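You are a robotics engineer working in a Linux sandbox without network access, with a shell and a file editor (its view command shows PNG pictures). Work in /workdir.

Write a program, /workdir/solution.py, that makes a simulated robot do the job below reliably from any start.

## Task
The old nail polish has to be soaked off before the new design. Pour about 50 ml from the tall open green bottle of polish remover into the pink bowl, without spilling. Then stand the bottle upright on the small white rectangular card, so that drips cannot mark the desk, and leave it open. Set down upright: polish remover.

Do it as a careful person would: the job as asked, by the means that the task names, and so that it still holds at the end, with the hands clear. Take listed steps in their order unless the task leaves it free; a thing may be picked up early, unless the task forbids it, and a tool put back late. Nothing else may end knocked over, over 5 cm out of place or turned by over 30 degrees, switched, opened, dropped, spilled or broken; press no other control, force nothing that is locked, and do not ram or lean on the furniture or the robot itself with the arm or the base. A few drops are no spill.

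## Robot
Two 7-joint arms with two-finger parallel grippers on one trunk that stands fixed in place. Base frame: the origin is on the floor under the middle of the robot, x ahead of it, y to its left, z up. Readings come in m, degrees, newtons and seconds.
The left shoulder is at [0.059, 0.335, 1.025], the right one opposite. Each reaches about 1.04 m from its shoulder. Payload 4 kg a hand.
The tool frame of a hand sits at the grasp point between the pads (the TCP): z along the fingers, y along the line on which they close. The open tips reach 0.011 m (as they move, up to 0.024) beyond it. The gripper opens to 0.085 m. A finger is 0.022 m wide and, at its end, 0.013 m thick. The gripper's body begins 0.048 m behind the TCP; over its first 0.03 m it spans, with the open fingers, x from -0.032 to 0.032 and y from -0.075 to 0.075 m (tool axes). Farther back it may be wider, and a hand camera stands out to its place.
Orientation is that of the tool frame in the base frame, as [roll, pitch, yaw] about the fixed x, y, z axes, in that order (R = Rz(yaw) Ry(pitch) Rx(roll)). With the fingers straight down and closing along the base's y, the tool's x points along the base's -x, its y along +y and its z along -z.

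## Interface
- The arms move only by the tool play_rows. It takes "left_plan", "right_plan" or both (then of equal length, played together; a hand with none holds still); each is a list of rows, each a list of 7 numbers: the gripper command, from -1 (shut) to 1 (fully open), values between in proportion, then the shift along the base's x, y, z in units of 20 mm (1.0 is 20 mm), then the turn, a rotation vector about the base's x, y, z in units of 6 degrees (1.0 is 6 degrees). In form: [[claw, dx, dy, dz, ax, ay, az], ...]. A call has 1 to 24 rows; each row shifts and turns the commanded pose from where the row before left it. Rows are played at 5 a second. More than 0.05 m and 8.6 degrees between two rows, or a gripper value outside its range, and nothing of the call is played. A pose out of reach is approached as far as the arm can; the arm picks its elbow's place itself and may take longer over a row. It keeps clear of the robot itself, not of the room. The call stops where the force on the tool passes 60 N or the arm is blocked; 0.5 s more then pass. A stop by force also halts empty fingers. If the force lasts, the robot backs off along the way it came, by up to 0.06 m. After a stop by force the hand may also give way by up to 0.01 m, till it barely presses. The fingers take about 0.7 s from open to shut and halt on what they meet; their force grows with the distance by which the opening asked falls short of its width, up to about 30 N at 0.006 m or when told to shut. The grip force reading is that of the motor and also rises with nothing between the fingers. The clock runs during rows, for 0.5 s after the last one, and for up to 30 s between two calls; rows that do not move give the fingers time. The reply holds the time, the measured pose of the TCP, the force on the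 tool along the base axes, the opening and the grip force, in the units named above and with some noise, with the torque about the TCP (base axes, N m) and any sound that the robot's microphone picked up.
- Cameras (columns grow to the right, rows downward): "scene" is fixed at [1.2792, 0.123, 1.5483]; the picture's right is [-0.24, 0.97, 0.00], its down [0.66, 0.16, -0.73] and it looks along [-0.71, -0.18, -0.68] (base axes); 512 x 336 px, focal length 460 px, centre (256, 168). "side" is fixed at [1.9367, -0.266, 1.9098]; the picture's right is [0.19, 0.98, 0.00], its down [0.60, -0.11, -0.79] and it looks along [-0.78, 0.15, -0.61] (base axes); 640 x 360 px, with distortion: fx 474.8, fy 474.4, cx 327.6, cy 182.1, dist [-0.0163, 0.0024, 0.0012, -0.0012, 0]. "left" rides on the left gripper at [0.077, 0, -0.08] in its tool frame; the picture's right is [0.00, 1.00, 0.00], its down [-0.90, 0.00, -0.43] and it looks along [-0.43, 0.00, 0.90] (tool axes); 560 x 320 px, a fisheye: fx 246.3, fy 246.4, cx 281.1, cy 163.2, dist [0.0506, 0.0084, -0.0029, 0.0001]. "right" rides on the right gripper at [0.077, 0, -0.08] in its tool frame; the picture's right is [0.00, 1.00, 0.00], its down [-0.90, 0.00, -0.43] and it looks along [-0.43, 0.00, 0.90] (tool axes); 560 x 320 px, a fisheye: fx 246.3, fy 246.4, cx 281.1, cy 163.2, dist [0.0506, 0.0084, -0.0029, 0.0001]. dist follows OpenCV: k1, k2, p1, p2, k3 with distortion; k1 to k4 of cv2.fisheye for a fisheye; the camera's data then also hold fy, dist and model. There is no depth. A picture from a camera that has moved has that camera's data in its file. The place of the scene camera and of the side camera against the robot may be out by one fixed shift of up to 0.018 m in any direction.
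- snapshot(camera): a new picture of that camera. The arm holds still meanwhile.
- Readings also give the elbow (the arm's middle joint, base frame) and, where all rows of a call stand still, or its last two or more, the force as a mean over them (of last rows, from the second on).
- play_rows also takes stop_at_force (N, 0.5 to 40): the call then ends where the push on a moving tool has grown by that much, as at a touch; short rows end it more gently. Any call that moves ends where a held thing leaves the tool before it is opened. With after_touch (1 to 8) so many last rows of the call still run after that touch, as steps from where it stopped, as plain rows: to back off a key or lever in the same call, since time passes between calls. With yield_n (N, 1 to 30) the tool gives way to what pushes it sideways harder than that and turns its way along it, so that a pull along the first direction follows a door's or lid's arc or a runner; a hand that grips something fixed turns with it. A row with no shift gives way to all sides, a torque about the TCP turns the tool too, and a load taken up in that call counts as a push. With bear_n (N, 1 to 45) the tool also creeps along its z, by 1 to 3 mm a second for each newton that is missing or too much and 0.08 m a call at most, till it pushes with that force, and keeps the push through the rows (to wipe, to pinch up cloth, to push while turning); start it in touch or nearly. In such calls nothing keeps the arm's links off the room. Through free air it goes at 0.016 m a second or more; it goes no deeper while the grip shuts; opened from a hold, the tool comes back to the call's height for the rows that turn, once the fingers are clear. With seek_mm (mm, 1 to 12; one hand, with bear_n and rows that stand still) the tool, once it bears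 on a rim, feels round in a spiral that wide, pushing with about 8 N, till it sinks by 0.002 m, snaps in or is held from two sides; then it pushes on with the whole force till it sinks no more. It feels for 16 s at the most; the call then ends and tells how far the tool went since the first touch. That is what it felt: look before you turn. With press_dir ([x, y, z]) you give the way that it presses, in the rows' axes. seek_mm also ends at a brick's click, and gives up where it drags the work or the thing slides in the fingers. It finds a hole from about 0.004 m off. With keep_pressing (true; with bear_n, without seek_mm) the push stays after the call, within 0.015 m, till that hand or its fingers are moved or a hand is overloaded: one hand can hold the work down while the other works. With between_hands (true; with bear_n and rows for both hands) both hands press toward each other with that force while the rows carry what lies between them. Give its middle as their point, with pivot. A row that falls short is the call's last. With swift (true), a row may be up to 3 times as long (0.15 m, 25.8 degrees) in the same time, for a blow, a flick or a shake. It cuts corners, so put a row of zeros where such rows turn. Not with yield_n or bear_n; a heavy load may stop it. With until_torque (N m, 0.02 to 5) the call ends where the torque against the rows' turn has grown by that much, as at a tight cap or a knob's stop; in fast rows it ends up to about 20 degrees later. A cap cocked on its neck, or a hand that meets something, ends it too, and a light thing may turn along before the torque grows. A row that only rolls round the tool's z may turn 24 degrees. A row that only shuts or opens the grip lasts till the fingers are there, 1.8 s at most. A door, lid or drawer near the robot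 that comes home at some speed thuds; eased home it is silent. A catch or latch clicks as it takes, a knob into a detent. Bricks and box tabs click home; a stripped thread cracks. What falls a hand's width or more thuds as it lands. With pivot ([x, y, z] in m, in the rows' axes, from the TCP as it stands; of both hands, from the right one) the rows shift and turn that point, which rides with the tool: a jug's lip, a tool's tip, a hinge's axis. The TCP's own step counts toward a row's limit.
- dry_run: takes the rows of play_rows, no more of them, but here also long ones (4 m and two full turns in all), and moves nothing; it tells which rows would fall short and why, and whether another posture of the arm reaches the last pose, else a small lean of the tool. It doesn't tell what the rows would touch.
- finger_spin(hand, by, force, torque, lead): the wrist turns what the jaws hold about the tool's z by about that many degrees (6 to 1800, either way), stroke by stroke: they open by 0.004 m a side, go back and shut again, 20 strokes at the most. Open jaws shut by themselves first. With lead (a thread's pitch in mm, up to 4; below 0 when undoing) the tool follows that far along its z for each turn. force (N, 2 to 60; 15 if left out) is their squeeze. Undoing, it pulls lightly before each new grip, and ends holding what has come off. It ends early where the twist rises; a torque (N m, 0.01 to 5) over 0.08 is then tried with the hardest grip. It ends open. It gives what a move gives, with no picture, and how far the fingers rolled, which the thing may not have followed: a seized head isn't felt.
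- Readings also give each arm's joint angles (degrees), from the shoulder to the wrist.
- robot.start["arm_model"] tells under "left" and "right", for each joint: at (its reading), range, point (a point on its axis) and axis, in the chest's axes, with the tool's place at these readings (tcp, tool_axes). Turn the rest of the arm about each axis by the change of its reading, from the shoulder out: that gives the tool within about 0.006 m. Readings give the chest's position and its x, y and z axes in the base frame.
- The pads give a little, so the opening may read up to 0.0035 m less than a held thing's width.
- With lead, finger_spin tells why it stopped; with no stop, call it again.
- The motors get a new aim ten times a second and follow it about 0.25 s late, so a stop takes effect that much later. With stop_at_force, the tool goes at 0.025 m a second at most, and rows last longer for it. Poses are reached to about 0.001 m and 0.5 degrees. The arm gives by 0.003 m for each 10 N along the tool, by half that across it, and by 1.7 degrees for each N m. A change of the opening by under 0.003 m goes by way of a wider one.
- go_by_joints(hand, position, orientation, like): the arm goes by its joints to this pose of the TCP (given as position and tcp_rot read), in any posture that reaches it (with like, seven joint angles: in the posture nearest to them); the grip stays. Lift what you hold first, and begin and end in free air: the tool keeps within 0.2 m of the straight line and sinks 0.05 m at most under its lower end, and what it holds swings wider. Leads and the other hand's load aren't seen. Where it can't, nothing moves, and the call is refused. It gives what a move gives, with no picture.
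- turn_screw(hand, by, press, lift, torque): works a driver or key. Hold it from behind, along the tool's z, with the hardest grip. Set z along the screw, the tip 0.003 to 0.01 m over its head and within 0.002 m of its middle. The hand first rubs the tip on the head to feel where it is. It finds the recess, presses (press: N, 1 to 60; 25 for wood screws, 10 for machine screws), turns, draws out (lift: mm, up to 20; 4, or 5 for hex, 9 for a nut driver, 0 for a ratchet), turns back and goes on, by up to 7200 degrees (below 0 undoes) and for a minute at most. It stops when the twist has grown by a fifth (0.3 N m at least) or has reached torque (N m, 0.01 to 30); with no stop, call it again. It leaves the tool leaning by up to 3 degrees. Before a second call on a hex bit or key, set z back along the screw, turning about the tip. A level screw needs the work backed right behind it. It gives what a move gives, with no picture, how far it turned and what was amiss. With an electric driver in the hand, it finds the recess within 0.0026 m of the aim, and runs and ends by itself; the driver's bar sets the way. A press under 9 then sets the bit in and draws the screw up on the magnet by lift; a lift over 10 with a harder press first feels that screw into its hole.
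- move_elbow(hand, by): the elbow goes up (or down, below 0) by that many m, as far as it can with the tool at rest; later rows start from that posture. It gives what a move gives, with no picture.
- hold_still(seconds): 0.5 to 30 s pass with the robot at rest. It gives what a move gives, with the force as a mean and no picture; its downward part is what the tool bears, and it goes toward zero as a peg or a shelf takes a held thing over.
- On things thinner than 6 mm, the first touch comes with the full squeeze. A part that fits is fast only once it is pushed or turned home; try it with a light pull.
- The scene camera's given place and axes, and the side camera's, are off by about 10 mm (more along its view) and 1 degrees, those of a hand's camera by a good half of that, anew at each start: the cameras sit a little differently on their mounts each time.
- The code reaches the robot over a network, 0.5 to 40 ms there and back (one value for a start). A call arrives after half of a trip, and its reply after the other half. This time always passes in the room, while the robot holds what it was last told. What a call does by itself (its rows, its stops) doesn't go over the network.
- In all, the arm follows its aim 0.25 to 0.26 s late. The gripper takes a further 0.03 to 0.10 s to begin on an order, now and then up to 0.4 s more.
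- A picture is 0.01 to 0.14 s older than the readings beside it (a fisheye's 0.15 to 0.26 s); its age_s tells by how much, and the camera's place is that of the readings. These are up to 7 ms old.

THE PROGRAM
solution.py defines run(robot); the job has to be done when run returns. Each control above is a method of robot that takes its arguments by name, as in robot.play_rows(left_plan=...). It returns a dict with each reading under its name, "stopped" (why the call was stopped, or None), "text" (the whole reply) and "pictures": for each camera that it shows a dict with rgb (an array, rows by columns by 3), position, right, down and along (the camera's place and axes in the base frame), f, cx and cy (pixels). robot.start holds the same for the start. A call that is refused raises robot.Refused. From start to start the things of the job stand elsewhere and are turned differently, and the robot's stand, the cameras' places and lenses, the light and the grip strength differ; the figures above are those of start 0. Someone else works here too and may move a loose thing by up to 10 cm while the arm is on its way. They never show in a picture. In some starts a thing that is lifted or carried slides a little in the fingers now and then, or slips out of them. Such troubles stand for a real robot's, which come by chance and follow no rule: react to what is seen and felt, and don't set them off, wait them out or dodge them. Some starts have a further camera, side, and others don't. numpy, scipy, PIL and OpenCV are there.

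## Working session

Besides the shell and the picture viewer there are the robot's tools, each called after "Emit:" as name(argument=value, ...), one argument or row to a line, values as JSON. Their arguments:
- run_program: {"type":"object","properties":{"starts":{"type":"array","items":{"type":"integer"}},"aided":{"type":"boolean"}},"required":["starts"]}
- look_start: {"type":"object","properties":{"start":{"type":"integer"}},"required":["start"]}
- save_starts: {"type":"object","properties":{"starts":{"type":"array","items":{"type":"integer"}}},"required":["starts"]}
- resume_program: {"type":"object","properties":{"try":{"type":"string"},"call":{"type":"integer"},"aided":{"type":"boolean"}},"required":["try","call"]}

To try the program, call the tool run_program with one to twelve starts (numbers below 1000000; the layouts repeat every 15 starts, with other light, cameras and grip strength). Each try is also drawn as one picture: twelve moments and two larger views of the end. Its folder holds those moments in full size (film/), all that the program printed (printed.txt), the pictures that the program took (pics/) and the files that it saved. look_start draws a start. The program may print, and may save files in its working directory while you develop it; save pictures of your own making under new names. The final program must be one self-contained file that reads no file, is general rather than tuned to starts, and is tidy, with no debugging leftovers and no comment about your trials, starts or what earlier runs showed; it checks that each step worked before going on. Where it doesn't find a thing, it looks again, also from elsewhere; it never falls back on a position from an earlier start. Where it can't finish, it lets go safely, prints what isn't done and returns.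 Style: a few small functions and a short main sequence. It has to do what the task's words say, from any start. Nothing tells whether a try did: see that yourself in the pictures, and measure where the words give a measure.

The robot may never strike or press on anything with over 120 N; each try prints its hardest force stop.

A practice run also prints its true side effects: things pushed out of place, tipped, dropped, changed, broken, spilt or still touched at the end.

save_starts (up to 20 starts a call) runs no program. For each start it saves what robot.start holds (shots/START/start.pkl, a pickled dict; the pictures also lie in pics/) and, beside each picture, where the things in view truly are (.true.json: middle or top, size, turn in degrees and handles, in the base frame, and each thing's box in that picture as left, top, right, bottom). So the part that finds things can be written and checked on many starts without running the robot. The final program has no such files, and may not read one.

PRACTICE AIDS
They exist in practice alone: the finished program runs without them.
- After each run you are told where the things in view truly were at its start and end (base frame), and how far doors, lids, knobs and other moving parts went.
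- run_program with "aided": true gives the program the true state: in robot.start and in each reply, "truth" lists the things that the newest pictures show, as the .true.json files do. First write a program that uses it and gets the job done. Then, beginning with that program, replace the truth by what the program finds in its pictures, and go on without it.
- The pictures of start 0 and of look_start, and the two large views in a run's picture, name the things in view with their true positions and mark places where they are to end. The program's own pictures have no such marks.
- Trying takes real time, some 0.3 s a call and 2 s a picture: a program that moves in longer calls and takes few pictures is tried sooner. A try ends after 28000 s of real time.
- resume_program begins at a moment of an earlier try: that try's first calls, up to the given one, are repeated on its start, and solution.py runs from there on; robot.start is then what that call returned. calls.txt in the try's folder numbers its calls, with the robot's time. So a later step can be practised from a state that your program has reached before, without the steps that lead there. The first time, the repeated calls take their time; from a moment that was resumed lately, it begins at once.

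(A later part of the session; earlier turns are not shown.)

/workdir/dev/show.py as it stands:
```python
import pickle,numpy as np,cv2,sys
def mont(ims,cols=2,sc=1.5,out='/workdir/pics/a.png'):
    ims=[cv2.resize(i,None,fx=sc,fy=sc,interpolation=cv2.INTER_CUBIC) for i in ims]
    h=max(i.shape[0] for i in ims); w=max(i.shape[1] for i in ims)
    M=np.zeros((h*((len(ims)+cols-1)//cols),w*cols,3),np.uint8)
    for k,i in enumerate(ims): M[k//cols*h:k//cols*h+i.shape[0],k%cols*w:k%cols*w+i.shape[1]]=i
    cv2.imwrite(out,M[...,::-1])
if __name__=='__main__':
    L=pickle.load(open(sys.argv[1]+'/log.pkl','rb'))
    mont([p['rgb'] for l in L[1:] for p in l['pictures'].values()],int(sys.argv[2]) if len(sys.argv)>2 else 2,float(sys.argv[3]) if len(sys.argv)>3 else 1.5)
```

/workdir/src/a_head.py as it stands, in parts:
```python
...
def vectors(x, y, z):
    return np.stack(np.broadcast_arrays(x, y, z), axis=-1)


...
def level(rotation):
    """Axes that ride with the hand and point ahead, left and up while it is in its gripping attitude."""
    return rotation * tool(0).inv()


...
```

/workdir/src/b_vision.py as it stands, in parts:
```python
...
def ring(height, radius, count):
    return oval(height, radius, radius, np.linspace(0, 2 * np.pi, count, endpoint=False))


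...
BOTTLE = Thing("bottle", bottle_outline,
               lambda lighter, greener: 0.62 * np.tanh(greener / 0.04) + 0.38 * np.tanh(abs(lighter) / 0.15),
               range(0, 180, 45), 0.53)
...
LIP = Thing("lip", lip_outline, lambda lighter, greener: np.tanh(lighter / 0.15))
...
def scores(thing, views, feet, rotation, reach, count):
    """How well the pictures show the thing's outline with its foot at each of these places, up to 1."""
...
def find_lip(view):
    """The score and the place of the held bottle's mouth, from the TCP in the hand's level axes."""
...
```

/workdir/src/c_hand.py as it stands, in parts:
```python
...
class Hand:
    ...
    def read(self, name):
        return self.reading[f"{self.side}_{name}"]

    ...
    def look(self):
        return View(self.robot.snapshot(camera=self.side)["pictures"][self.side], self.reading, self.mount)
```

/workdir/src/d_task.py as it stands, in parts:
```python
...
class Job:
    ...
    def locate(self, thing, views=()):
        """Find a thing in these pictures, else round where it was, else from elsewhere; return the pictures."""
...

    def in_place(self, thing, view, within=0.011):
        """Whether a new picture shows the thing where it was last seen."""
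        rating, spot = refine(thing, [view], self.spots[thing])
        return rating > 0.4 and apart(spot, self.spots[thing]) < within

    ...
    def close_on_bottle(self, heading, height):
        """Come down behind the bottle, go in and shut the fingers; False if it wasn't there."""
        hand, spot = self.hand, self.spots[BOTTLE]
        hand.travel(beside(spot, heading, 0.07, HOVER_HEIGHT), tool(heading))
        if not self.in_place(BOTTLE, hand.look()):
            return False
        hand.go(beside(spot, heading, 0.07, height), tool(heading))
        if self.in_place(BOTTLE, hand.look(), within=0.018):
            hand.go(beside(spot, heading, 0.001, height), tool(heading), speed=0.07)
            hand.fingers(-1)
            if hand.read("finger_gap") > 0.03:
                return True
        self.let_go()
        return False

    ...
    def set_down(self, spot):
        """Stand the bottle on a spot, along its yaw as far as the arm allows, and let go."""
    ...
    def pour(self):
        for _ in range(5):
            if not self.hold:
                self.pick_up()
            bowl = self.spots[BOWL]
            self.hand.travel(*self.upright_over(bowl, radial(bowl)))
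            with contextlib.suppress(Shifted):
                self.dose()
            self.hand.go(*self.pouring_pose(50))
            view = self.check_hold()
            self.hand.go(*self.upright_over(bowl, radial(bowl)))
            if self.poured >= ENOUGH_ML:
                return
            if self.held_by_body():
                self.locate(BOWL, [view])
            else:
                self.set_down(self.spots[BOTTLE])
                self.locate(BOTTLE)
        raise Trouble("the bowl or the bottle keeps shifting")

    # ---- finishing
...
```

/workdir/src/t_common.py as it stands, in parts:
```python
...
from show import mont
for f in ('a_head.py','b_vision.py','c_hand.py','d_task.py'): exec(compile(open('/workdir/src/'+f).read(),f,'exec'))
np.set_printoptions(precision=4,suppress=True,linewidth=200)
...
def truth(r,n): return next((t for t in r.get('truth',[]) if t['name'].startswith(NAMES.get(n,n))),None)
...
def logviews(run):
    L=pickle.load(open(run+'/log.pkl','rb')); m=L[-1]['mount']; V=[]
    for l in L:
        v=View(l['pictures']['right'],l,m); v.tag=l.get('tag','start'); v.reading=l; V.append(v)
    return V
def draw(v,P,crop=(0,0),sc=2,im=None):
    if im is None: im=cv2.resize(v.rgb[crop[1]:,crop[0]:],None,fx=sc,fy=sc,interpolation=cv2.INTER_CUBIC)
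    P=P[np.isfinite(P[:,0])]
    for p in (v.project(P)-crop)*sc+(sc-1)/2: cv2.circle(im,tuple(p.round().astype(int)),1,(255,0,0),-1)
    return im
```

```bash
cd /workdir/src; python - <<'E'
p='d_task.py'; s=open(p).read()
s=s.replace('''    def in_place(self, thing, view, within=0.011):''','''    def in_place(self, thing, view, least=0.5, within=0.011):''')
s=s.replace('return rating > 0.4 and apart','return rating > least and apart')
s=s.replace('''        if self.in_place(BOTTLE, hand.look(), within=0.018):''','''        if self.in_place(BOTTLE, hand.look(), least=0.4, within=0.018):  # seen head-on, its distance is vague''')
s=s.replace('''                self.set_down(self.spots[BOTTLE])
                self.locate(BOTTLE)
''','''                self.set_down(self.spots[BOTTLE])
                self.locate(BOTTLE)
                self.roll -= 2  # a new grip holds the bottle at a slightly different angle
''')
open(p,'w').write(s)
E
cat d_task.py; awk 'length>120{print FILENAME": "FNR": "length}' a_head.py b_vision.py c_hand.py d_task.py
```

```text
# ---------------------------------------------------------------- the job

# The bottle in the fingers: its mouth and foot from the TCP in the hand's level axes, and its lean ahead.
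Hold = namedtuple("Hold", "mouth foot lean")


class Job:
    """The steps of the job, and what is known so far of the things on the desk."""

    def __init__(self, robot):
        self.robot, self.hand = robot, Hand(robot, "right")
        self.spots = {}
        self.hold, self.lip_error = None, np.zeros(3)
        self.full_weight, self.poured, self.roll = None, 0, 88

    # ---- finding things

    def survey(self):
        """Clear the left arm away, calibrate the hand's camera and find the three things."""
        hand = self.hand
        views = [View(self.robot.start["pictures"]["right"], self.robot.start, hand.mount)]
        Hand(self.robot, "left").move(np.array([0.42, 0.58, 1.08]), speed=0.2)
        hand.move(np.array([*hand.pose()[0][:2], 1.12]))
        hand.go_to_lookout()
        views.append(hand.look())
        for tcp, rotation in (((0.66, -0.5, 1.04), tool(40, 40)), ((0.66, 0, 1.04), tool(-30, 35)),
                              ((0.55, 0.1, 1.02), tool(30, 25, 30))):
            hand.move(np.array(tcp), rotation, speed=0.2, turn_rate=35)
            views.append(hand.look())
        hand.go_to_lookout()
        hand.mount = calibrate(views)
        for thing in (BOTTLE, CARD, BOWL):
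            self.locate(thing, views[1:])

    def viewpoints(self, spot):
        """Poses from which a spot shows, past the bottle if that is held."""
        poses = []
        for swing in range(-70, 71, 10):
            bearing = heading = radial(spot) + swing
            tcp = beside(spot, bearing, 0.12, HOVER_HEIGHT + 0.02)
            if self.hold:
                tcp = beside(spot, bearing, 0.35, CARRY_HEIGHT)
                heading -= np.copysign(45, swing)
            if tcp[0] > 0.45 and reachable(tcp, heading):
                poses.append((tcp, tool(heading)))
        return poses

    def look_round(self, spot):
        poses, views = self.viewpoints(spot), []
        for pose in poses[:1] + poses[len(poses) // 2:][:1] + poses[-1:]:
            self.hand.move(*pose, speed=0.17, turn_rate=30)
            views.append(self.hand.look())
        return views

    def locate(self, thing, views=()):
        """Find a thing in these pictures, else round where it was, else from elsewhere; return the pictures."""
        last = self.spots.get(thing)
        places = DESK_PARTS if last is None else [last, *DESK_PARTS]
        for views in filter(None, itertools.chain([views], map(self.look_round, places))):
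            if thing is not BOTTLE and not self.hold:
                for view in views:
                    view.hide_bottle(self.spots[BOTTLE])
            rating, spot = search(thing, views, last)
            if rating > thing.sure:
                self.spots[thing] = spot
                return views
        raise Trouble(f"the {thing.name} is not to be seen")

    def in_place(self, thing, view, least=0.5, within=0.011):
        """Whether a new picture shows the thing where it was last seen."""
        rating, spot = refine(thing, [view], self.spots[thing])
        return rating > least and apart(spot, self.spots[thing]) < within

    # ---- holding the bottle

    def check_hold(self):
        """See how the bottle sits in the fingers, and return the picture."""
        gap = self.hand.read("finger_gap")
        if gap < 0.01:
            raise Trouble("the bottle has left the fingers")
        view = self.hand.look()
        rating, mouth = find_lip(view)
        if rating > LIP.sure:
            mouth = (mouth + self.lip_error) * [1, 0, 1]
            # Sliding, it tips about its lower body; held by the neck, it hangs.
            lean = np.degrees(mouth[0] / 0.12) if gap > 0.027 else 0
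            self.hold = Hold(mouth, mouth - turn("y", lean).apply(BOTTLE_HEIGHT * UP), lean)
        return view

    def held_by_body(self, spare=0):
        """Whether the pads are still below the bottle's shoulder, with so much to spare."""
        return self.hand.read("finger_gap") > 0.03 and self.hold.mouth[2] > 0.035 + spare

    def upright_over(self, spot, heading, height=None):
        """The hand's pose that has the bottle upright over a spot: as it is carried, or with its foot at a height."""
        rotation = tool(heading, PITCH - self.hold.lean)
        foot = level(rotation).apply(self.hold.foot)
        return beside(spot, 0, 0, CARRY_HEIGHT + foot[2] if height is None else height) - foot, rotation

    def close_on_bottle(self, heading, height):
        """Come down behind the bottle, go in and shut the fingers; False if it wasn't there."""
        hand, spot = self.hand, self.spots[BOTTLE]
        hand.travel(beside(spot, heading, 0.07, HOVER_HEIGHT), tool(heading))
        if not self.in_place(BOTTLE, hand.look()):
            return False
        hand.go(beside(spot, heading, 0.07, height), tool(heading))
        if self.in_place(BOTTLE, hand.look(), least=0.4, within=0.018):  # seen head-on, its distance is vague
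            hand.go(beside(spot, heading, 0.001, height), tool(heading), speed=0.07)
            hand.fingers(-1)
            if hand.read("finger_gap") > 0.03:
                return True
        self.let_go()
        return False

    def let_go(self):
        """Open the fingers, back away from the bottle and rise above it."""
        self.hold = None
        self.hand.fingers(1)
        tcp, rotation = self.hand.pose()
        tcp -= 0.025 * unit(rotation.apply(UP) * [1, 1, 0])
        self.hand.move(tcp, speed=0.06)
        self.hand.move(np.array([*tcp[:2], max(tcp[2], DESK + HOVER_HEIGHT)]))

    def turn_on_the_spot(self):
        """Take the bottle by its edges and turn it on the desk till the hand can reach its flat sides."""
        spot = self.spots[BOTTLE]
        if self.close_on_bottle(best_heading(spot, spot[2] + 90), GRIP_HEIGHT + 0.01):
            usable = headings(spot)
            self.hand.go(self.hand.pose()[0], tool(max(usable[0], usable[-1] - 100)), turn_rate=15)
            self.let_go()

    def lift(self):
        """Raise the gripped bottle; if it slips, stand it down again and return False."""
        hand = self.hand
        tcp = hand.pose()[0]
        mouth = (DESK + BOTTLE_HEIGHT - tcp[2]) * UP
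        rating, seen = find_lip(hand.look())
        if rating > LIP.sure and np.linalg.norm(mouth - seen) < 0.012:
            self.lip_error = mouth - seen
        self.hold = Hold(mouth, mouth - BOTTLE_HEIGHT * UP, 0)
        for height in (GRIP_HEIGHT + 0.03, CARRY_HEIGHT):
            if hand.move(beside(tcp, 0, 0, height), speed=0.08) and self.held_by_body():
                self.check_hold()
                if self.held_by_body(spare=0.02):
                    continue
            if hand.read("finger_gap") > 0.01:
                hand.feel_down(hand.pose()[0][2] - tcp[2] + 0.004, 0.003)
            self.let_go()
            return False
        return True

    def pick_up(self):
        """Lift the bottle by its flat sides, where it cannot twist in the fingers."""
        for _ in range(8):
            spot = self.spots[BOTTLE]
            heading = best_heading(spot, spot[2])
            if abs(askew(heading, spot[2])) > 10:
                self.turn_on_the_spot()
            elif self.close_on_bottle(heading, GRIP_HEIGHT) and self.lift():
                return
            self.locate(BOTTLE)
        raise Trouble("the bottle could not be picked up")

    def set_down(self, spot):
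        """Stand the bottle on a spot, along its yaw as far as the arm allows, and let go."""
        hand, heading = self.hand, best_heading(spot, spot[2])
        hand.travel(*self.upright_over(spot, heading))
        for height, step in ((0.02, 0.005), (-0.012, 0.002)):
            self.check_hold()
            tcp, rotation = self.upright_over(spot, heading, height)
            hand.go(np.array([*tcp[:2], hand.pose()[0][2]]), rotation)
            if hand.feel_down(hand.pose()[0][2] - tcp[2], step):
                break
        self.check_hold()
        if hand.pose()[0][2] + self.hold.foot[2] > DESK + 0.007:
            raise Trouble("something is in the way under the bottle")
        self.spots[BOTTLE] = np.array([spot[0], spot[1], heading])
        self.let_go()

    # ---- pouring

    def pouring_pose(self, roll):
        """The hand's pose that has the bottle rolled over, with its neck above the bowl's middle."""
        bowl = self.spots[BOWL]
        rotation = tool(radial(bowl) - 3, PITCH, roll)
        neck, foot = level(rotation).apply([self.hold.mouth - 0.012 * UP, self.hold.foot])
        return np.array([bowl[0] - neck[0], bowl[1] - neck[1], DESK + POUR_HEIGHT - foot[2]]), rotation

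    def watch_bowl(self):
        """The ml that show in the bowl, after a check that the bowl and the bottle are where they should be."""
        view = self.check_hold()
        if not (self.held_by_body() and self.in_place(BOWL, view)):
            raise Shifted
        return read_pool(view, self.spots[BOWL])

    def amount_poured(self):
        """Let the pool settle and go by it, unless the weight that the bottle has lost speaks against it."""
        for seconds in (5, 30):
            weighed = (self.full_weight - self.hand.wait(seconds)) / NEWTONS_PER_ML
            seen = self.watch_bowl()
            if abs(seen - weighed) < 22 and (seconds == 30 or self.poured - 3 < seen < ENOUGH_ML):
                return seen
        return weighed

    def dash(self):
        """Tip the bottle on for a moment, the shorter the less is missing, and back till the flow stops."""
        self.hand.go(*self.pouring_pose(self.roll), turn_rate=12)
        self.hand.wait(float(np.clip((WANTED_ML - self.poured) / 7, 0.5, 4)))
        self.hand.go(*self.pouring_pose(self.roll - 5), turn_rate=12)

    def dose(self):
        """Tip the bottle over the bowl and pour in dashes, each a little steeper, till there is enough."""
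        self.hand.go(*self.pouring_pose(50))
        self.watch_bowl()
        self.hand.go(*self.pouring_pose(80))
        self.full_weight = self.full_weight or self.hand.wait(30)
        self.poured = self.amount_poured()
        while self.poured < ENOUGH_ML:
            if self.roll > 115:
                raise Trouble("no more comes out of the bottle")
            self.dash()
            before, self.poured = self.poured, self.amount_poured()
            self.roll += 2 if self.poured == 0 else 1 if self.poured - before < 4 else 0.4

    def pour(self):
        for _ in range(5):
            if not self.hold:
                self.pick_up()
            bowl = self.spots[BOWL]
            self.hand.travel(*self.upright_over(bowl, radial(bowl)))
            with contextlib.suppress(Shifted):
                self.dose()
            self.hand.go(*self.pouring_pose(50))
            view = self.check_hold()
            self.hand.go(*self.upright_over(bowl, radial(bowl)))
            if self.poured >= ENOUGH_ML:
                return
            if self.held_by_body():
                self.locate(BOWL, [view])
            else:
                self.set_down(self.spots[BOTTLE])
                self.locate(BOTTLE)
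                self.roll -= 2  # a new grip holds the bottle at a slightly different angle
        raise Trouble("the bowl or the bottle keeps shifting")

    # ---- finishing

    def stand_on_card(self):
        for _ in range(4):
            if not self.hold:
                self.pick_up()
            here = self.hand.pose()
            self.hand.move(*min(self.viewpoints(self.spots[CARD]), key=lambda pose: apart(pose[0], here[0]), default=here))
            view = self.check_hold()
            if not self.in_place(CARD, view):
                self.locate(CARD, [view])
            self.set_down(self.spots[CARD])
            self.locate(CARD, self.locate(BOTTLE))
            if apart(self.spots[BOTTLE], self.spots[CARD]) < 0.012:
                return
        raise Trouble("the bottle does not stay on the middle of the card")

    def give_up(self):
        """Stand a bottle that is still held back where it came from, and take the hand away."""
        if self.hold and self.hand.read("finger_gap") > 0.01:
            tcp = self.hand.pose()[0]
            self.hand.move(*self.upright_over(tcp, radial(tcp)))
            self.set_down(self.spots[BOTTLE])
        else:
            self.let_go()


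def run(robot):
    job = Job(robot)
    try:
        job.survey()
        job.pour()
        job.stand_on_card()
        print(f"Poured {job.poured:.0f} ml; the open bottle stands on the card.")
    except (Trouble, robot.Refused) as trouble:
        print(f"Not done: {trouble}. Poured {job.poured:.0f} of {WANTED_ML} ml; the bottle is not on the card.")
        try:
            job.give_up()
        except (Trouble, robot.Refused) as trouble:
            print(f"The bottle could not be put back: {trouble}.")
b_vision.py: 187: 123
d_task.py: 255: 123
```

```bash
cd /workdir/src; cat > t11.py <<'E'
from t_common import *
ims=[]
for run,idx in (('015_start27',(36,39,40,41)),('016_start38',(26,27))):
    V=logviews('../runs/'+run)
    for i in idx:
        v=V[i]; ax=level(v.tool); b=truth(v.reading,'bottle'); out=[]
        for z in np.arange(0,.04,.005):
            g=vectors(*np.meshgrid(np.arange(-.03,.02,.0005),np.arange(-.005,.0051,.0005)),z).reshape(-1,3)
            h=scores(LIP,[v],v.tcp+ax.apply(g),ax,1.5,128); k=h.argmax(); out.append(f'{z*1000:.0f}:{h[k]:.2f}@{g[k,0]*1000:.0f}')
        r,m=find_lip(v); print(run,i,v.reading['right_finger_gap'],(ax.inv().apply(b['centre']-v.tcp)*1000).round(1),b['tilt'],round(r,2),(m*1000).round(1),*out)
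        im=v.rgb.copy(); im[v.clear==0]=im[v.clear==0]//2+np.array([0,0,50],np.uint8)
        im=cv2.resize(im[120:320,180:380],None,fx=2,fy=2,interpolation=cv2.INTER_CUBIC)
        ims.append(draw(v,v.tcp+ax.apply(m+ring(0,.0116,24)[0]),(180,120),2,im))
cv2.imwrite('../pics/a.png',np.hstack(ims[:4])[...,::-1])
E
python t11.py
```

```text
015_start27 36 0.0337 [ -7.5   0.6 -46.9] 3 0.72 [-9.5 -2.1 32.8] 0:0.32@-24 5:0.33@-26 10:0.33@-28 15:0.32@-30 20:0.32@2 25:0.45@-2 30:0.36@-6 35:0.63@-11
015_start27 39 0.0261 [-10.9  -1.1 -57.7] 2 0.66 [-15.6  -1.   18.1] 0:0.50@-5 5:0.57@-8 10:0.62@-11 15:0.65@-14 20:0.64@-16 25:0.63@-19 30:0.59@-22 35:0.58@-25
015_start27 40 0.0195 [-12.4  -0.6 -65. ] 6 0.63 [-12.7  -0.9  -0.8] 0:0.62@-13 5:0.60@-15 10:0.58@-17 15:0.57@-20 20:0.54@-22 25:0.50@-24 30:0.47@-27 35:0.39@-29
015_start27 41 0.0195 [-12.1  -0.1 -64.6] 6 0.62 [-12.7  -0.9  -1. ] 0:0.61@-13 5:0.60@-15 10:0.57@-18 15:0.57@-20 20:0.54@-22 25:0.49@-24 30:0.48@-27 35:0.39@-30
016_start38 26 0.0308 [ -8.1  -0.4 -51.7] 0 0.67 [-18.6   1.2  29.8] 0:0.29@-0 5:0.35@-3 10:0.37@-6 15:0.46@-9 20:0.57@-12 25:0.53@-15 30:0.66@-18 35:0.58@-22
016_start38 27 0.0308 [ -7.8   0.1 -52.3] 2 0.7 [-18.    0.7  28.4] 0:0.27@-30 5:0.32@-3 10:0.45@-7 15:0.51@-10 20:0.50@-12 25:0.51@-16 30:0.68@-19 35:0.64@-22
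```

View /workdir/pics/a.png

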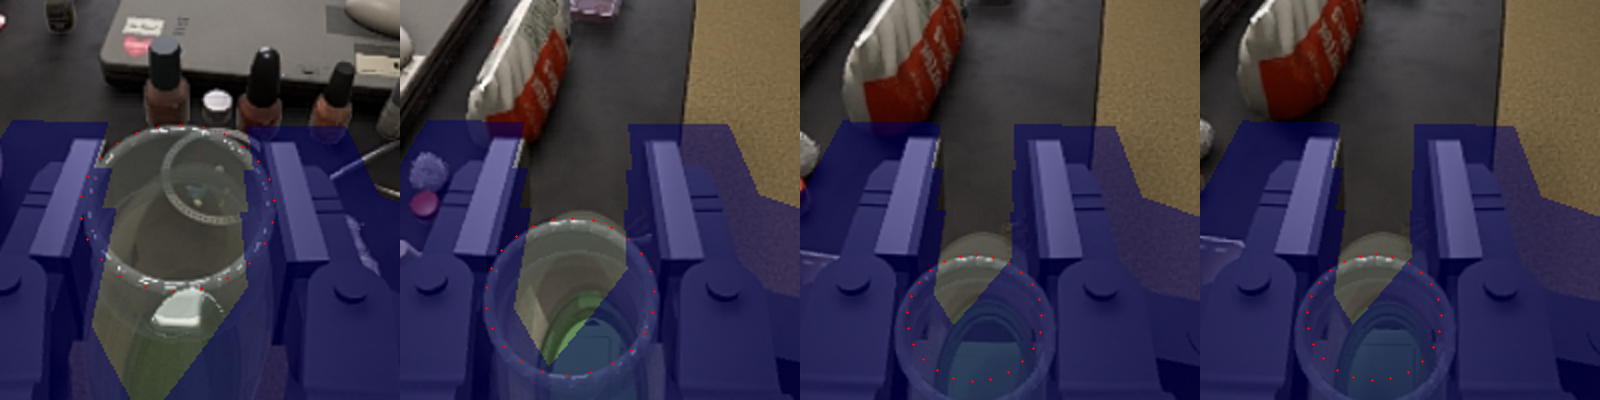

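```bash
cd /workdir; cat src/build.sh; cat src/a_head.py src/b_vision.py
```

```text
#!/bin/bash
cd /workdir/src
if [ "$1" = final ]; then cat a_head.py b_vision.py c_hand.py d_task.py > ../solution.py; else cat a_head.py b_vision.py c_hand.py d_task.py z_dbg.py > ../solution.py; fi
python -c "import ast;ast.parse(open('/workdir/solution.py').read())"; wc -l ../solution.py
"""Pour 50 ml of polish remover into the pink bowl, then stand the bottle on the white card.

The right hand does the job. Things are found by fitting their outlines to the pictures of its
camera; the amount poured is read from the size of the pool and checked by weight.
Lengths are in m, angles in degrees, and a spot on the desk is (x, y, yaw).
"""
import contextlib
import itertools
from collections import namedtuple

import cv2
import numpy as np
from scipy.ndimage import maximum_filter
from scipy.optimize import least_squares, minimize
from scipy.spatial.transform import Rotation

WANTED_ML, ENOUGH_ML = 50, 48
NEWTONS_PER_ML = 0.0088

DESK = 0.75
DESK_PARTS = [(0.8, -0.28), (0.72, 0), (0.7, 0.28)]  # right, middle and left of what the arm reaches
UP = np.array([0.0, 0.0, 1.0])
SHOULDER = np.array([0.059, -0.335, 1.025])
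PITCH = 20            # the fingers point this far down, which keeps the wrist off the desk
GRIP_HEIGHT = 0.096   # above the small things on the desk, below the bottle's shoulder
HOVER_HEIGHT = 0.23   # the empty hand passes over the bottle
CARRY_HEIGHT = 0.26   # the bottle passes over the other things, even if it slides down to its lip
POUR_HEIGHT = 0.125   # of the tipped bottle's foot; the hand on its side stays above the other things

# The bottle's oval sections: height, half width, half thickness.
BOTTLE_SHAPE = np.array([[2, 34, 19], [8, 36, 20], [30, 36, 20], [60, 35.4, 19.7], [100, 32.7, 18.6],
                         [118, 30.3, 17.6], [128, 29.5, 17], [138, 22.5, 13.5], [147, 11.4, 11.4],
                         [165, 10.7, 10.7]]) / 1000
BOTTLE_HEIGHT = BOTTLE_SHAPE[-1, 0]
CARD_HALF = np.array([0.0425, 0.0275])
RIM_HEIGHT, RIM_RADIUS = 0.044, 0.061
# The inside of the bowl: ml held, and the height and radius of the pool's surface.
POOL_ML = [0, 4, 7, 16, 33, 52, 71, 104, 114]
POOL_SHAPE = np.array([[5.5, 7.2, 8.2, 10.8, 14.5, 17.6, 20, 24.1, 25.6],
                       [24.5, 29.5, 31.4, 35.8, 42.7, 46.8, 49, 51.4, 52]]) / 1000


class Trouble(Exception):
    """A step cannot be finished."""


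class Shifted(Exception):
    """The bowl has been moved, or the bottle has slid too far in the fingers to pour."""


# ---------------------------------------------------------------- geometry

def unit(vector):
    return vector / (np.linalg.norm(vector, axis=-1, keepdims=True) + 1e-12)


def vectors(x, y, z):
    return np.stack(np.broadcast_arrays(x, y, z), axis=-1)


def turn(axes, angles):
    return Rotation.from_euler(axes, angles, degrees=True)


def tool(heading, pitch=PITCH, roll=0):
    """The hand's rotation, with the camera on top and the jaws level while roll is 0."""
    return turn("ZYX", [heading, pitch, roll]) * Rotation.from_matrix([[0, 0, 1], [0, -1, 0], [1, 0, 0]])


def level(rotation):
    """Axes that ride with the hand and point ahead, left and up while it is in its gripping attitude."""
    return rotation * tool(0).inv()


def pose_of(reading, side="right"):
    return np.array(reading[side + "_position"]), turn("xyz", reading[side + "_tcp_rot"])


def beside(spot, heading, back, height):
    """The point that lies back from a spot against a heading, at a height above the desk."""
    return np.array([spot[0], spot[1], DESK]) + turn("z", heading).apply([-back, 0, height])


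def apart(a, b):
    return np.hypot(a[0] - b[0], a[1] - b[1])


def askew(heading, yaw):
    """The turn from a heading to the nearer end of an axis."""
    return (yaw - heading + 90) % 180 - 90


def radial(point):
    return np.degrees(np.arctan2(point[1] - SHOULDER[1], point[0] - SHOULDER[0]))


def reachable(tcp, heading):
    stretch = np.linalg.norm(tcp - tool(heading).apply([0, 0, 0.31]) - SHOULDER)
    return 0.27 < stretch < 0.712 and abs(heading - radial(tcp)) < 74


def headings(spot):
    """The headings in which the hand can work at a spot, from right to left."""
    usable = [h for h in range(-90, 120)
              if reachable(beside(spot, h, 0, GRIP_HEIGHT), h) and reachable(beside(spot, h, 0.07, HOVER_HEIGHT), h)]
    if not usable:
        raise Trouble("the place is out of reach")
    return usable


def best_heading(spot, yaw):
    return min(headings(spot), key=lambda h: abs(askew(h, yaw)) - 0.05 * h)


# ---------------------------------------------------------------- seeing

class View:
    """One fisheye picture of the right hand's camera, with the hand's pose at that moment."""

    def __init__(self, picture, reading, mount):
        self.rgb = picture["rgb"]
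        self.lens = np.array([[picture["f"], 0, picture["cx"]], [0, picture["fy"], picture["cy"]], [0, 0, 1]])
        self.distortion = np.array(picture["dist"], float)
        self.given_eye = np.array(picture["position"])
        self.given_axes = Rotation.from_matrix(np.transpose([picture[k] for k in ("right", "down", "along")]))
        self.tcp, self.tool = pose_of(reading)
        self.remount(mount)
        self.clear = self.past_fingers(reading["right_finger_gap"])
        colour = cv2.GaussianBlur(np.log(self.rgb.astype(np.float32) + 10), (0, 0), 0.7)
        self.tones = np.dstack([colour.mean(axis=2), colour[..., 1] - colour[..., 0]])
        self.tones[self.clear == 0] = np.nan

    def remount(self, mount):
        """Correct the camera's place by a shift and a turn in its own axes."""
        self.eye = self.given_eye + self.given_axes.apply(mount[:3])
        self.axes = (self.given_axes * Rotation.from_rotvec(mount[3:])).as_matrix()

    def project(self, points):
        local = (points - self.eye) @ self.axes
        radius = np.hypot(local[..., 0], local[..., 1]) + 1e-9
        angle = np.minimum(np.arctan2(radius, local[..., 2]), 1.6)
        bent = angle * np.polyval([*self.distortion[::-1], 1], angle ** 2)
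        return local[..., :2] * (bent / radius)[..., None] * self.lens.diagonal()[:2] + self.lens[:2, 2]

    def rays(self, pixels):
        """Unit directions of pixels, in the camera's axes."""
        flat = cv2.fisheye.undistortPoints(np.array(pixels, float)[:, None], self.lens, self.distortion)[:, 0]
        return unit(np.c_[flat, np.ones(len(flat))])

    def past_fingers(self, gap):
        """Mask of the pixels that show neither the gripper nor the dark corners of the lens."""
        pixels = np.indices(self.rgb.shape[:2])[::-1].reshape(2, -1).T
        rays, eye = self.tool.inv().apply(self.rays(pixels) @ self.axes.T), self.tool.inv().apply(self.eye - self.tcp)
        hidden = np.linalg.norm(pixels - self.lens[:2, 2], axis=1) > 285
        for x, tip in ((0.02, -0.02), (0.012, 0.025), (0, 0.025), (-0.012, 0.025)):
            _, y, z = (eye + rays * ((x - eye[0]) / np.minimum(rays[:, :1], -1e-6))).T
            outer = np.minimum(0.08, gap / 2 + 0.02 - 1.5 * np.minimum(z, 0))
            inner = gap / 2 - 0.002 + 0.6 * np.minimum(z + 0.02, 0)
            hidden |= (z < tip) & (abs(y) < outer) & ((abs(y) > inner) | (z < -0.046))
        return (~hidden).reshape(self.rgb.shape[:2]).astype(np.uint8)

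    def hide_bottle(self, spot):
        """Leave out the part of the picture that the bottle covers, standing at a spot."""
        foot, rotation = standing(spot)
        wall = oval(*(BOTTLE_SHAPE + [0, 0.002, 0.002]).T[..., None], np.linspace(0, 2 * np.pi, 17))[0]
        hull = cv2.convexHull(self.project(foot + rotation.apply(wall.reshape(-1, 3))).astype(np.int32))
        self.tones[cv2.fillConvexPoly(np.zeros_like(self.clear), hull, 1) > 0] = np.nan

    def contrast(self, points, normals, reach):
        """How much lighter and greener it is just inside rows of edge points than outside; NaN if unseen."""
        pixels = self.project(points)
        outward = reach * unit(self.project(points + 1e-4 * normals) - pixels)
        inside, outside = (cv2.remap(self.tones, np.nan_to_num(side, nan=-9).astype(np.float32), None, cv2.INTER_LINEAR,
                                     borderValue=(np.nan, np.nan)) for side in (pixels - outward, pixels + outward))
        return np.moveaxis(inside - outside, -1, 0)


def features(view):
    grey = (255 * (cv2.cvtColor(view.rgb, cv2.COLOR_RGB2GRAY) / 255) ** 0.6).astype(np.uint8)
    sift = cv2.SIFT_create(1500, contrastThreshold=0.015, enable_precise_upscale=True)
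    points, codes = sift.detectAndCompute(grey, view.clear)
    return view.rays([p.pt for p in points]), np.sqrt(codes / codes.sum(axis=1, keepdims=True))


def calibrate(views):
    """Find how the camera sits on its mount, so that the rays to shared details meet."""
    pairs = []
    for (a, (rays_a, codes_a)), (b, (rays_b, codes_b)) in itertools.combinations([(v, features(v)) for v in views], 2):
        good = [m for m, n in cv2.BFMatcher().knnMatch(codes_a, codes_b, k=2) if m.distance < 0.8 * n.distance]
        pairs.append((a, rays_a[[m.queryIdx for m in good]], b, rays_b[[m.trainIdx for m in good]]))

    def misses(mount):
        for view in views:
            view.remount(mount)
        pixels = []
        for a, rays_a, b, rays_b in pairs:
            across_a, across_b = np.cross(b.eye - a.eye, rays_a @ a.axes.T), np.cross(b.eye - a.eye, rays_b @ b.axes.T)
            scale = np.sqrt((across_a ** 2 + across_b ** 2).sum(axis=1)) / a.lens[0, 0]
            pixels.append((across_a * (rays_b @ b.axes.T)).sum(axis=1) / scale)
        return np.concatenate(pixels)

    mount, spread = np.zeros(6), np.repeat([0.008, 0.012], 3)
    for noise in (8, 3, 1, 0.5):
        keep = abs(misses(mount)) < 3 * noise
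        mount = least_squares(lambda m: np.r_[misses(m)[keep], 0.4 * m / spread], mount,
                              loss="cauchy", f_scale=noise, x_scale=spread).x
    misses(mount)
    return mount


def oval(height, long, short, angles, flare=0):
    """Points on level ovals, and the outward normals of the wall through them."""
    cos, sin = np.cos(angles), np.sin(angles)
    return vectors(long * cos, short * sin, height), unit(vectors(short * cos, long * sin, -flare))


def ring(height, radius, count):
    return oval(height, radius, radius, np.linspace(0, 2 * np.pi, count, endpoint=False))


def bottle_outline(eyes, count):
    """The bottle's silhouette in its own axes, a row of points for each eye."""
    x, y, z = eyes.T[..., None]
    height = np.linspace(0.005, 0.163, count * 3 // 8)
    long, short = (np.interp(height, BOTTLE_SHAPE[:, 0], BOTTLE_SHAPE[:, k]) for k in (1, 2))
    facing = np.arctan2(long * y, short * x)
    parts = [oval(*BOTTLE_SHAPE[0], facing[:, :1] + np.linspace(-1.2, 1.2, count // 8)),
             oval(*BOTTLE_SHAPE[-1], facing[:, -1:] + np.linspace(1.3, 5.0, count // 8))]
    flare_long, flare_short = np.gradient(long, height) * short, np.gradient(short, height) * long
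    for side in (-1, 1):
        angles = facing + side * np.pi / 2
        for _ in range(2):
            flare = flare_long * np.cos(angles) ** 2 + flare_short * np.sin(angles) ** 2
            graze = (long * short + (z - height) * flare) / np.hypot(long * y, short * x)
            angles = facing + side * np.arccos(np.where(abs(graze) < 0.9, graze, np.nan))
        parts.append(oval(height, long, short, angles, flare))
    return [np.concatenate(part, axis=1) for part in zip(*parts)]


def card_outline(eyes, count):
    normals = np.repeat([[1.0, 0], [0, 1], [-1, 0], [0, -1]], count // 4, axis=0)
    along = np.tile(np.linspace(-0.85, 0.85, count // 4), 4)[:, None] * normals[:, ::-1]
    return vectors(*((normals + along) * CARD_HALF).T, 0.001), vectors(*normals.T, 0)


def lip_outline(eyes, count):
    """Both edges of the bright ring that the bottle's lip makes."""
    (outer, normals), (inner, _) = ring(0, 0.0116, count // 2), ring(0, 0.01, count // 2)
    return np.r_[outer, inner], np.r_[normals, -normals]


def pool(ml):
    height, radius = (np.interp(ml, POOL_ML, row) for row in POOL_SHAPE)
    return Thing("pool", lambda eyes, count: ring(height, radius, count),
                 lambda lighter, greener: np.tanh(greener / 0.15))


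# outline(eyes, count) gives edge points and edge(lighter, greener) rates each of them.
# A search tries these yaws, and needs the score sure to rule out look-alikes.
Thing = namedtuple("Thing", "name outline edge yaws sure", defaults=((0,), 0.45))
BOTTLE = Thing("bottle", bottle_outline,
               lambda lighter, greener: 0.62 * np.tanh(greener / 0.04) + 0.38 * np.tanh(abs(lighter) / 0.15),
               range(0, 180, 45), 0.53)
CARD = Thing("card", card_outline, lambda lighter, greener: np.tanh(lighter / 0.6), range(0, 180, 20), 0.6)
BOWL = Thing("bowl", lambda eyes, count: ring(RIM_HEIGHT, RIM_RADIUS, count),
             lambda lighter, greener: np.tanh(lighter / 0.7))
LIP = Thing("lip", lip_outline, lambda lighter, greener: np.tanh(lighter / 0.15))


def standing(spot):
    """Foot and rotation of a thing that stands at a spot."""
    return np.array([spot[0], spot[1], DESK]), turn("z", spot[2])


def scores(thing, views, feet, rotation, reach, count):
    """How well the pictures show the thing's outline with its foot at each of these places, up to 1."""
    axes, ratings = rotation.as_matrix(), []
    for view in views:
        points, normals = thing.outline((view.eye - feet) @ axes, count)
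        ratings.append(thing.edge(*view.contrast(points @ axes.T + feet[:, None], normals @ axes.T, reach)))
    ratings = np.concatenate(ratings, axis=1)
    return np.nansum(ratings, axis=1) / (np.isfinite(ratings).sum(axis=1) + 0.1 * ratings.shape[1])


def score(thing, views, foot, rotation, reach=1.5):
    return scores(thing, views, foot[None], rotation, reach, 128)[0]


def climb(rate, guess, steps):
    """The best rating near a guess, and where it lies."""
    simplex = np.vstack([np.zeros(len(guess)), np.eye(len(guess))])
    best = minimize(lambda u: -rate(guess + u * steps), simplex[0], method="Nelder-Mead",
                    options=dict(initial_simplex=simplex, xatol=0.1, fatol=0.003, maxfev=120))
    return -best.fun, guess + best.x * steps


def refine(thing, views, spot, reaches=(3, 1.5)):
    for reach in reaches:
        rating, spot = climb(lambda s: score(thing, views, *standing(s), reach), spot, reach * np.array([0.001, 0.001, 4]))
    return rating, spot


def search(thing, views, near=None):
    """The best score and spot for the thing, near a given spot or else anywhere within the arm's reach."""
    low, high = ((0.53, -0.5), (1.07, 0.5)) if near is None else (near[:2] - 0.13, near[:2] + 0.13)
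    feet = vectors(*np.meshgrid(np.arange(low[0], high[0], 0.01), np.arange(low[1], high[1], 0.01)), DESK)
    heat = np.array([scores(thing, views, feet.reshape(-1, 3), standing((0, 0, yaw))[1], 6, 32) for yaw in thing.yaws])
    best = heat.max(axis=0).reshape(feet.shape[:2])
    peaks = sorted(np.flatnonzero(best == maximum_filter(best, 3)), key=lambda k: -best.flat[k])[:4]
    guesses = [np.array([*feet.reshape(-1, 3)[k, :2], thing.yaws[heat[:, k].argmax()]]) for k in peaks]
    return max((refine(thing, views, guess, (6, 3, 1.5)) for guess in guesses), key=lambda fit: fit[0])


def find_lip(view):
    """The score and the place of the held bottle's mouth, from the TCP in the hand's level axes."""
    axes = level(view.tool)
    grid = vectors(*np.meshgrid(np.arange(-0.03, 0.02, 0.0007), np.arange(-0.005, 0.0051, 0.0007),
                                np.arange(0, 0.085, 0.003))).reshape(-1, 3)
    heat = scores(LIP, [view], view.tcp + axes.apply(grid), axes, 2, 48)
    return max((climb(lambda p: score(LIP, [view], view.tcp + axes.apply(p), axes), guess, 0.0007)
                for guess in grid[np.argsort(-heat)[:4]]), key=lambda fit: fit[0])


def read_pool(view, bowl):
    """The ml in the bowl, by the size of the pool against that of the rim; 0 if no pool shows."""
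    foot, rotation = standing(refine(BOWL, [view], bowl)[1])
    _, foot = climb(lambda p: score(BOWL, [view], p, rotation, 2), foot, 0.002)
    rating, ml = max((score(pool(ml), [view], foot, rotation, 2), ml) for ml in np.arange(3, 114, 0.5))
    return ml if rating > 0.25 else 0
```

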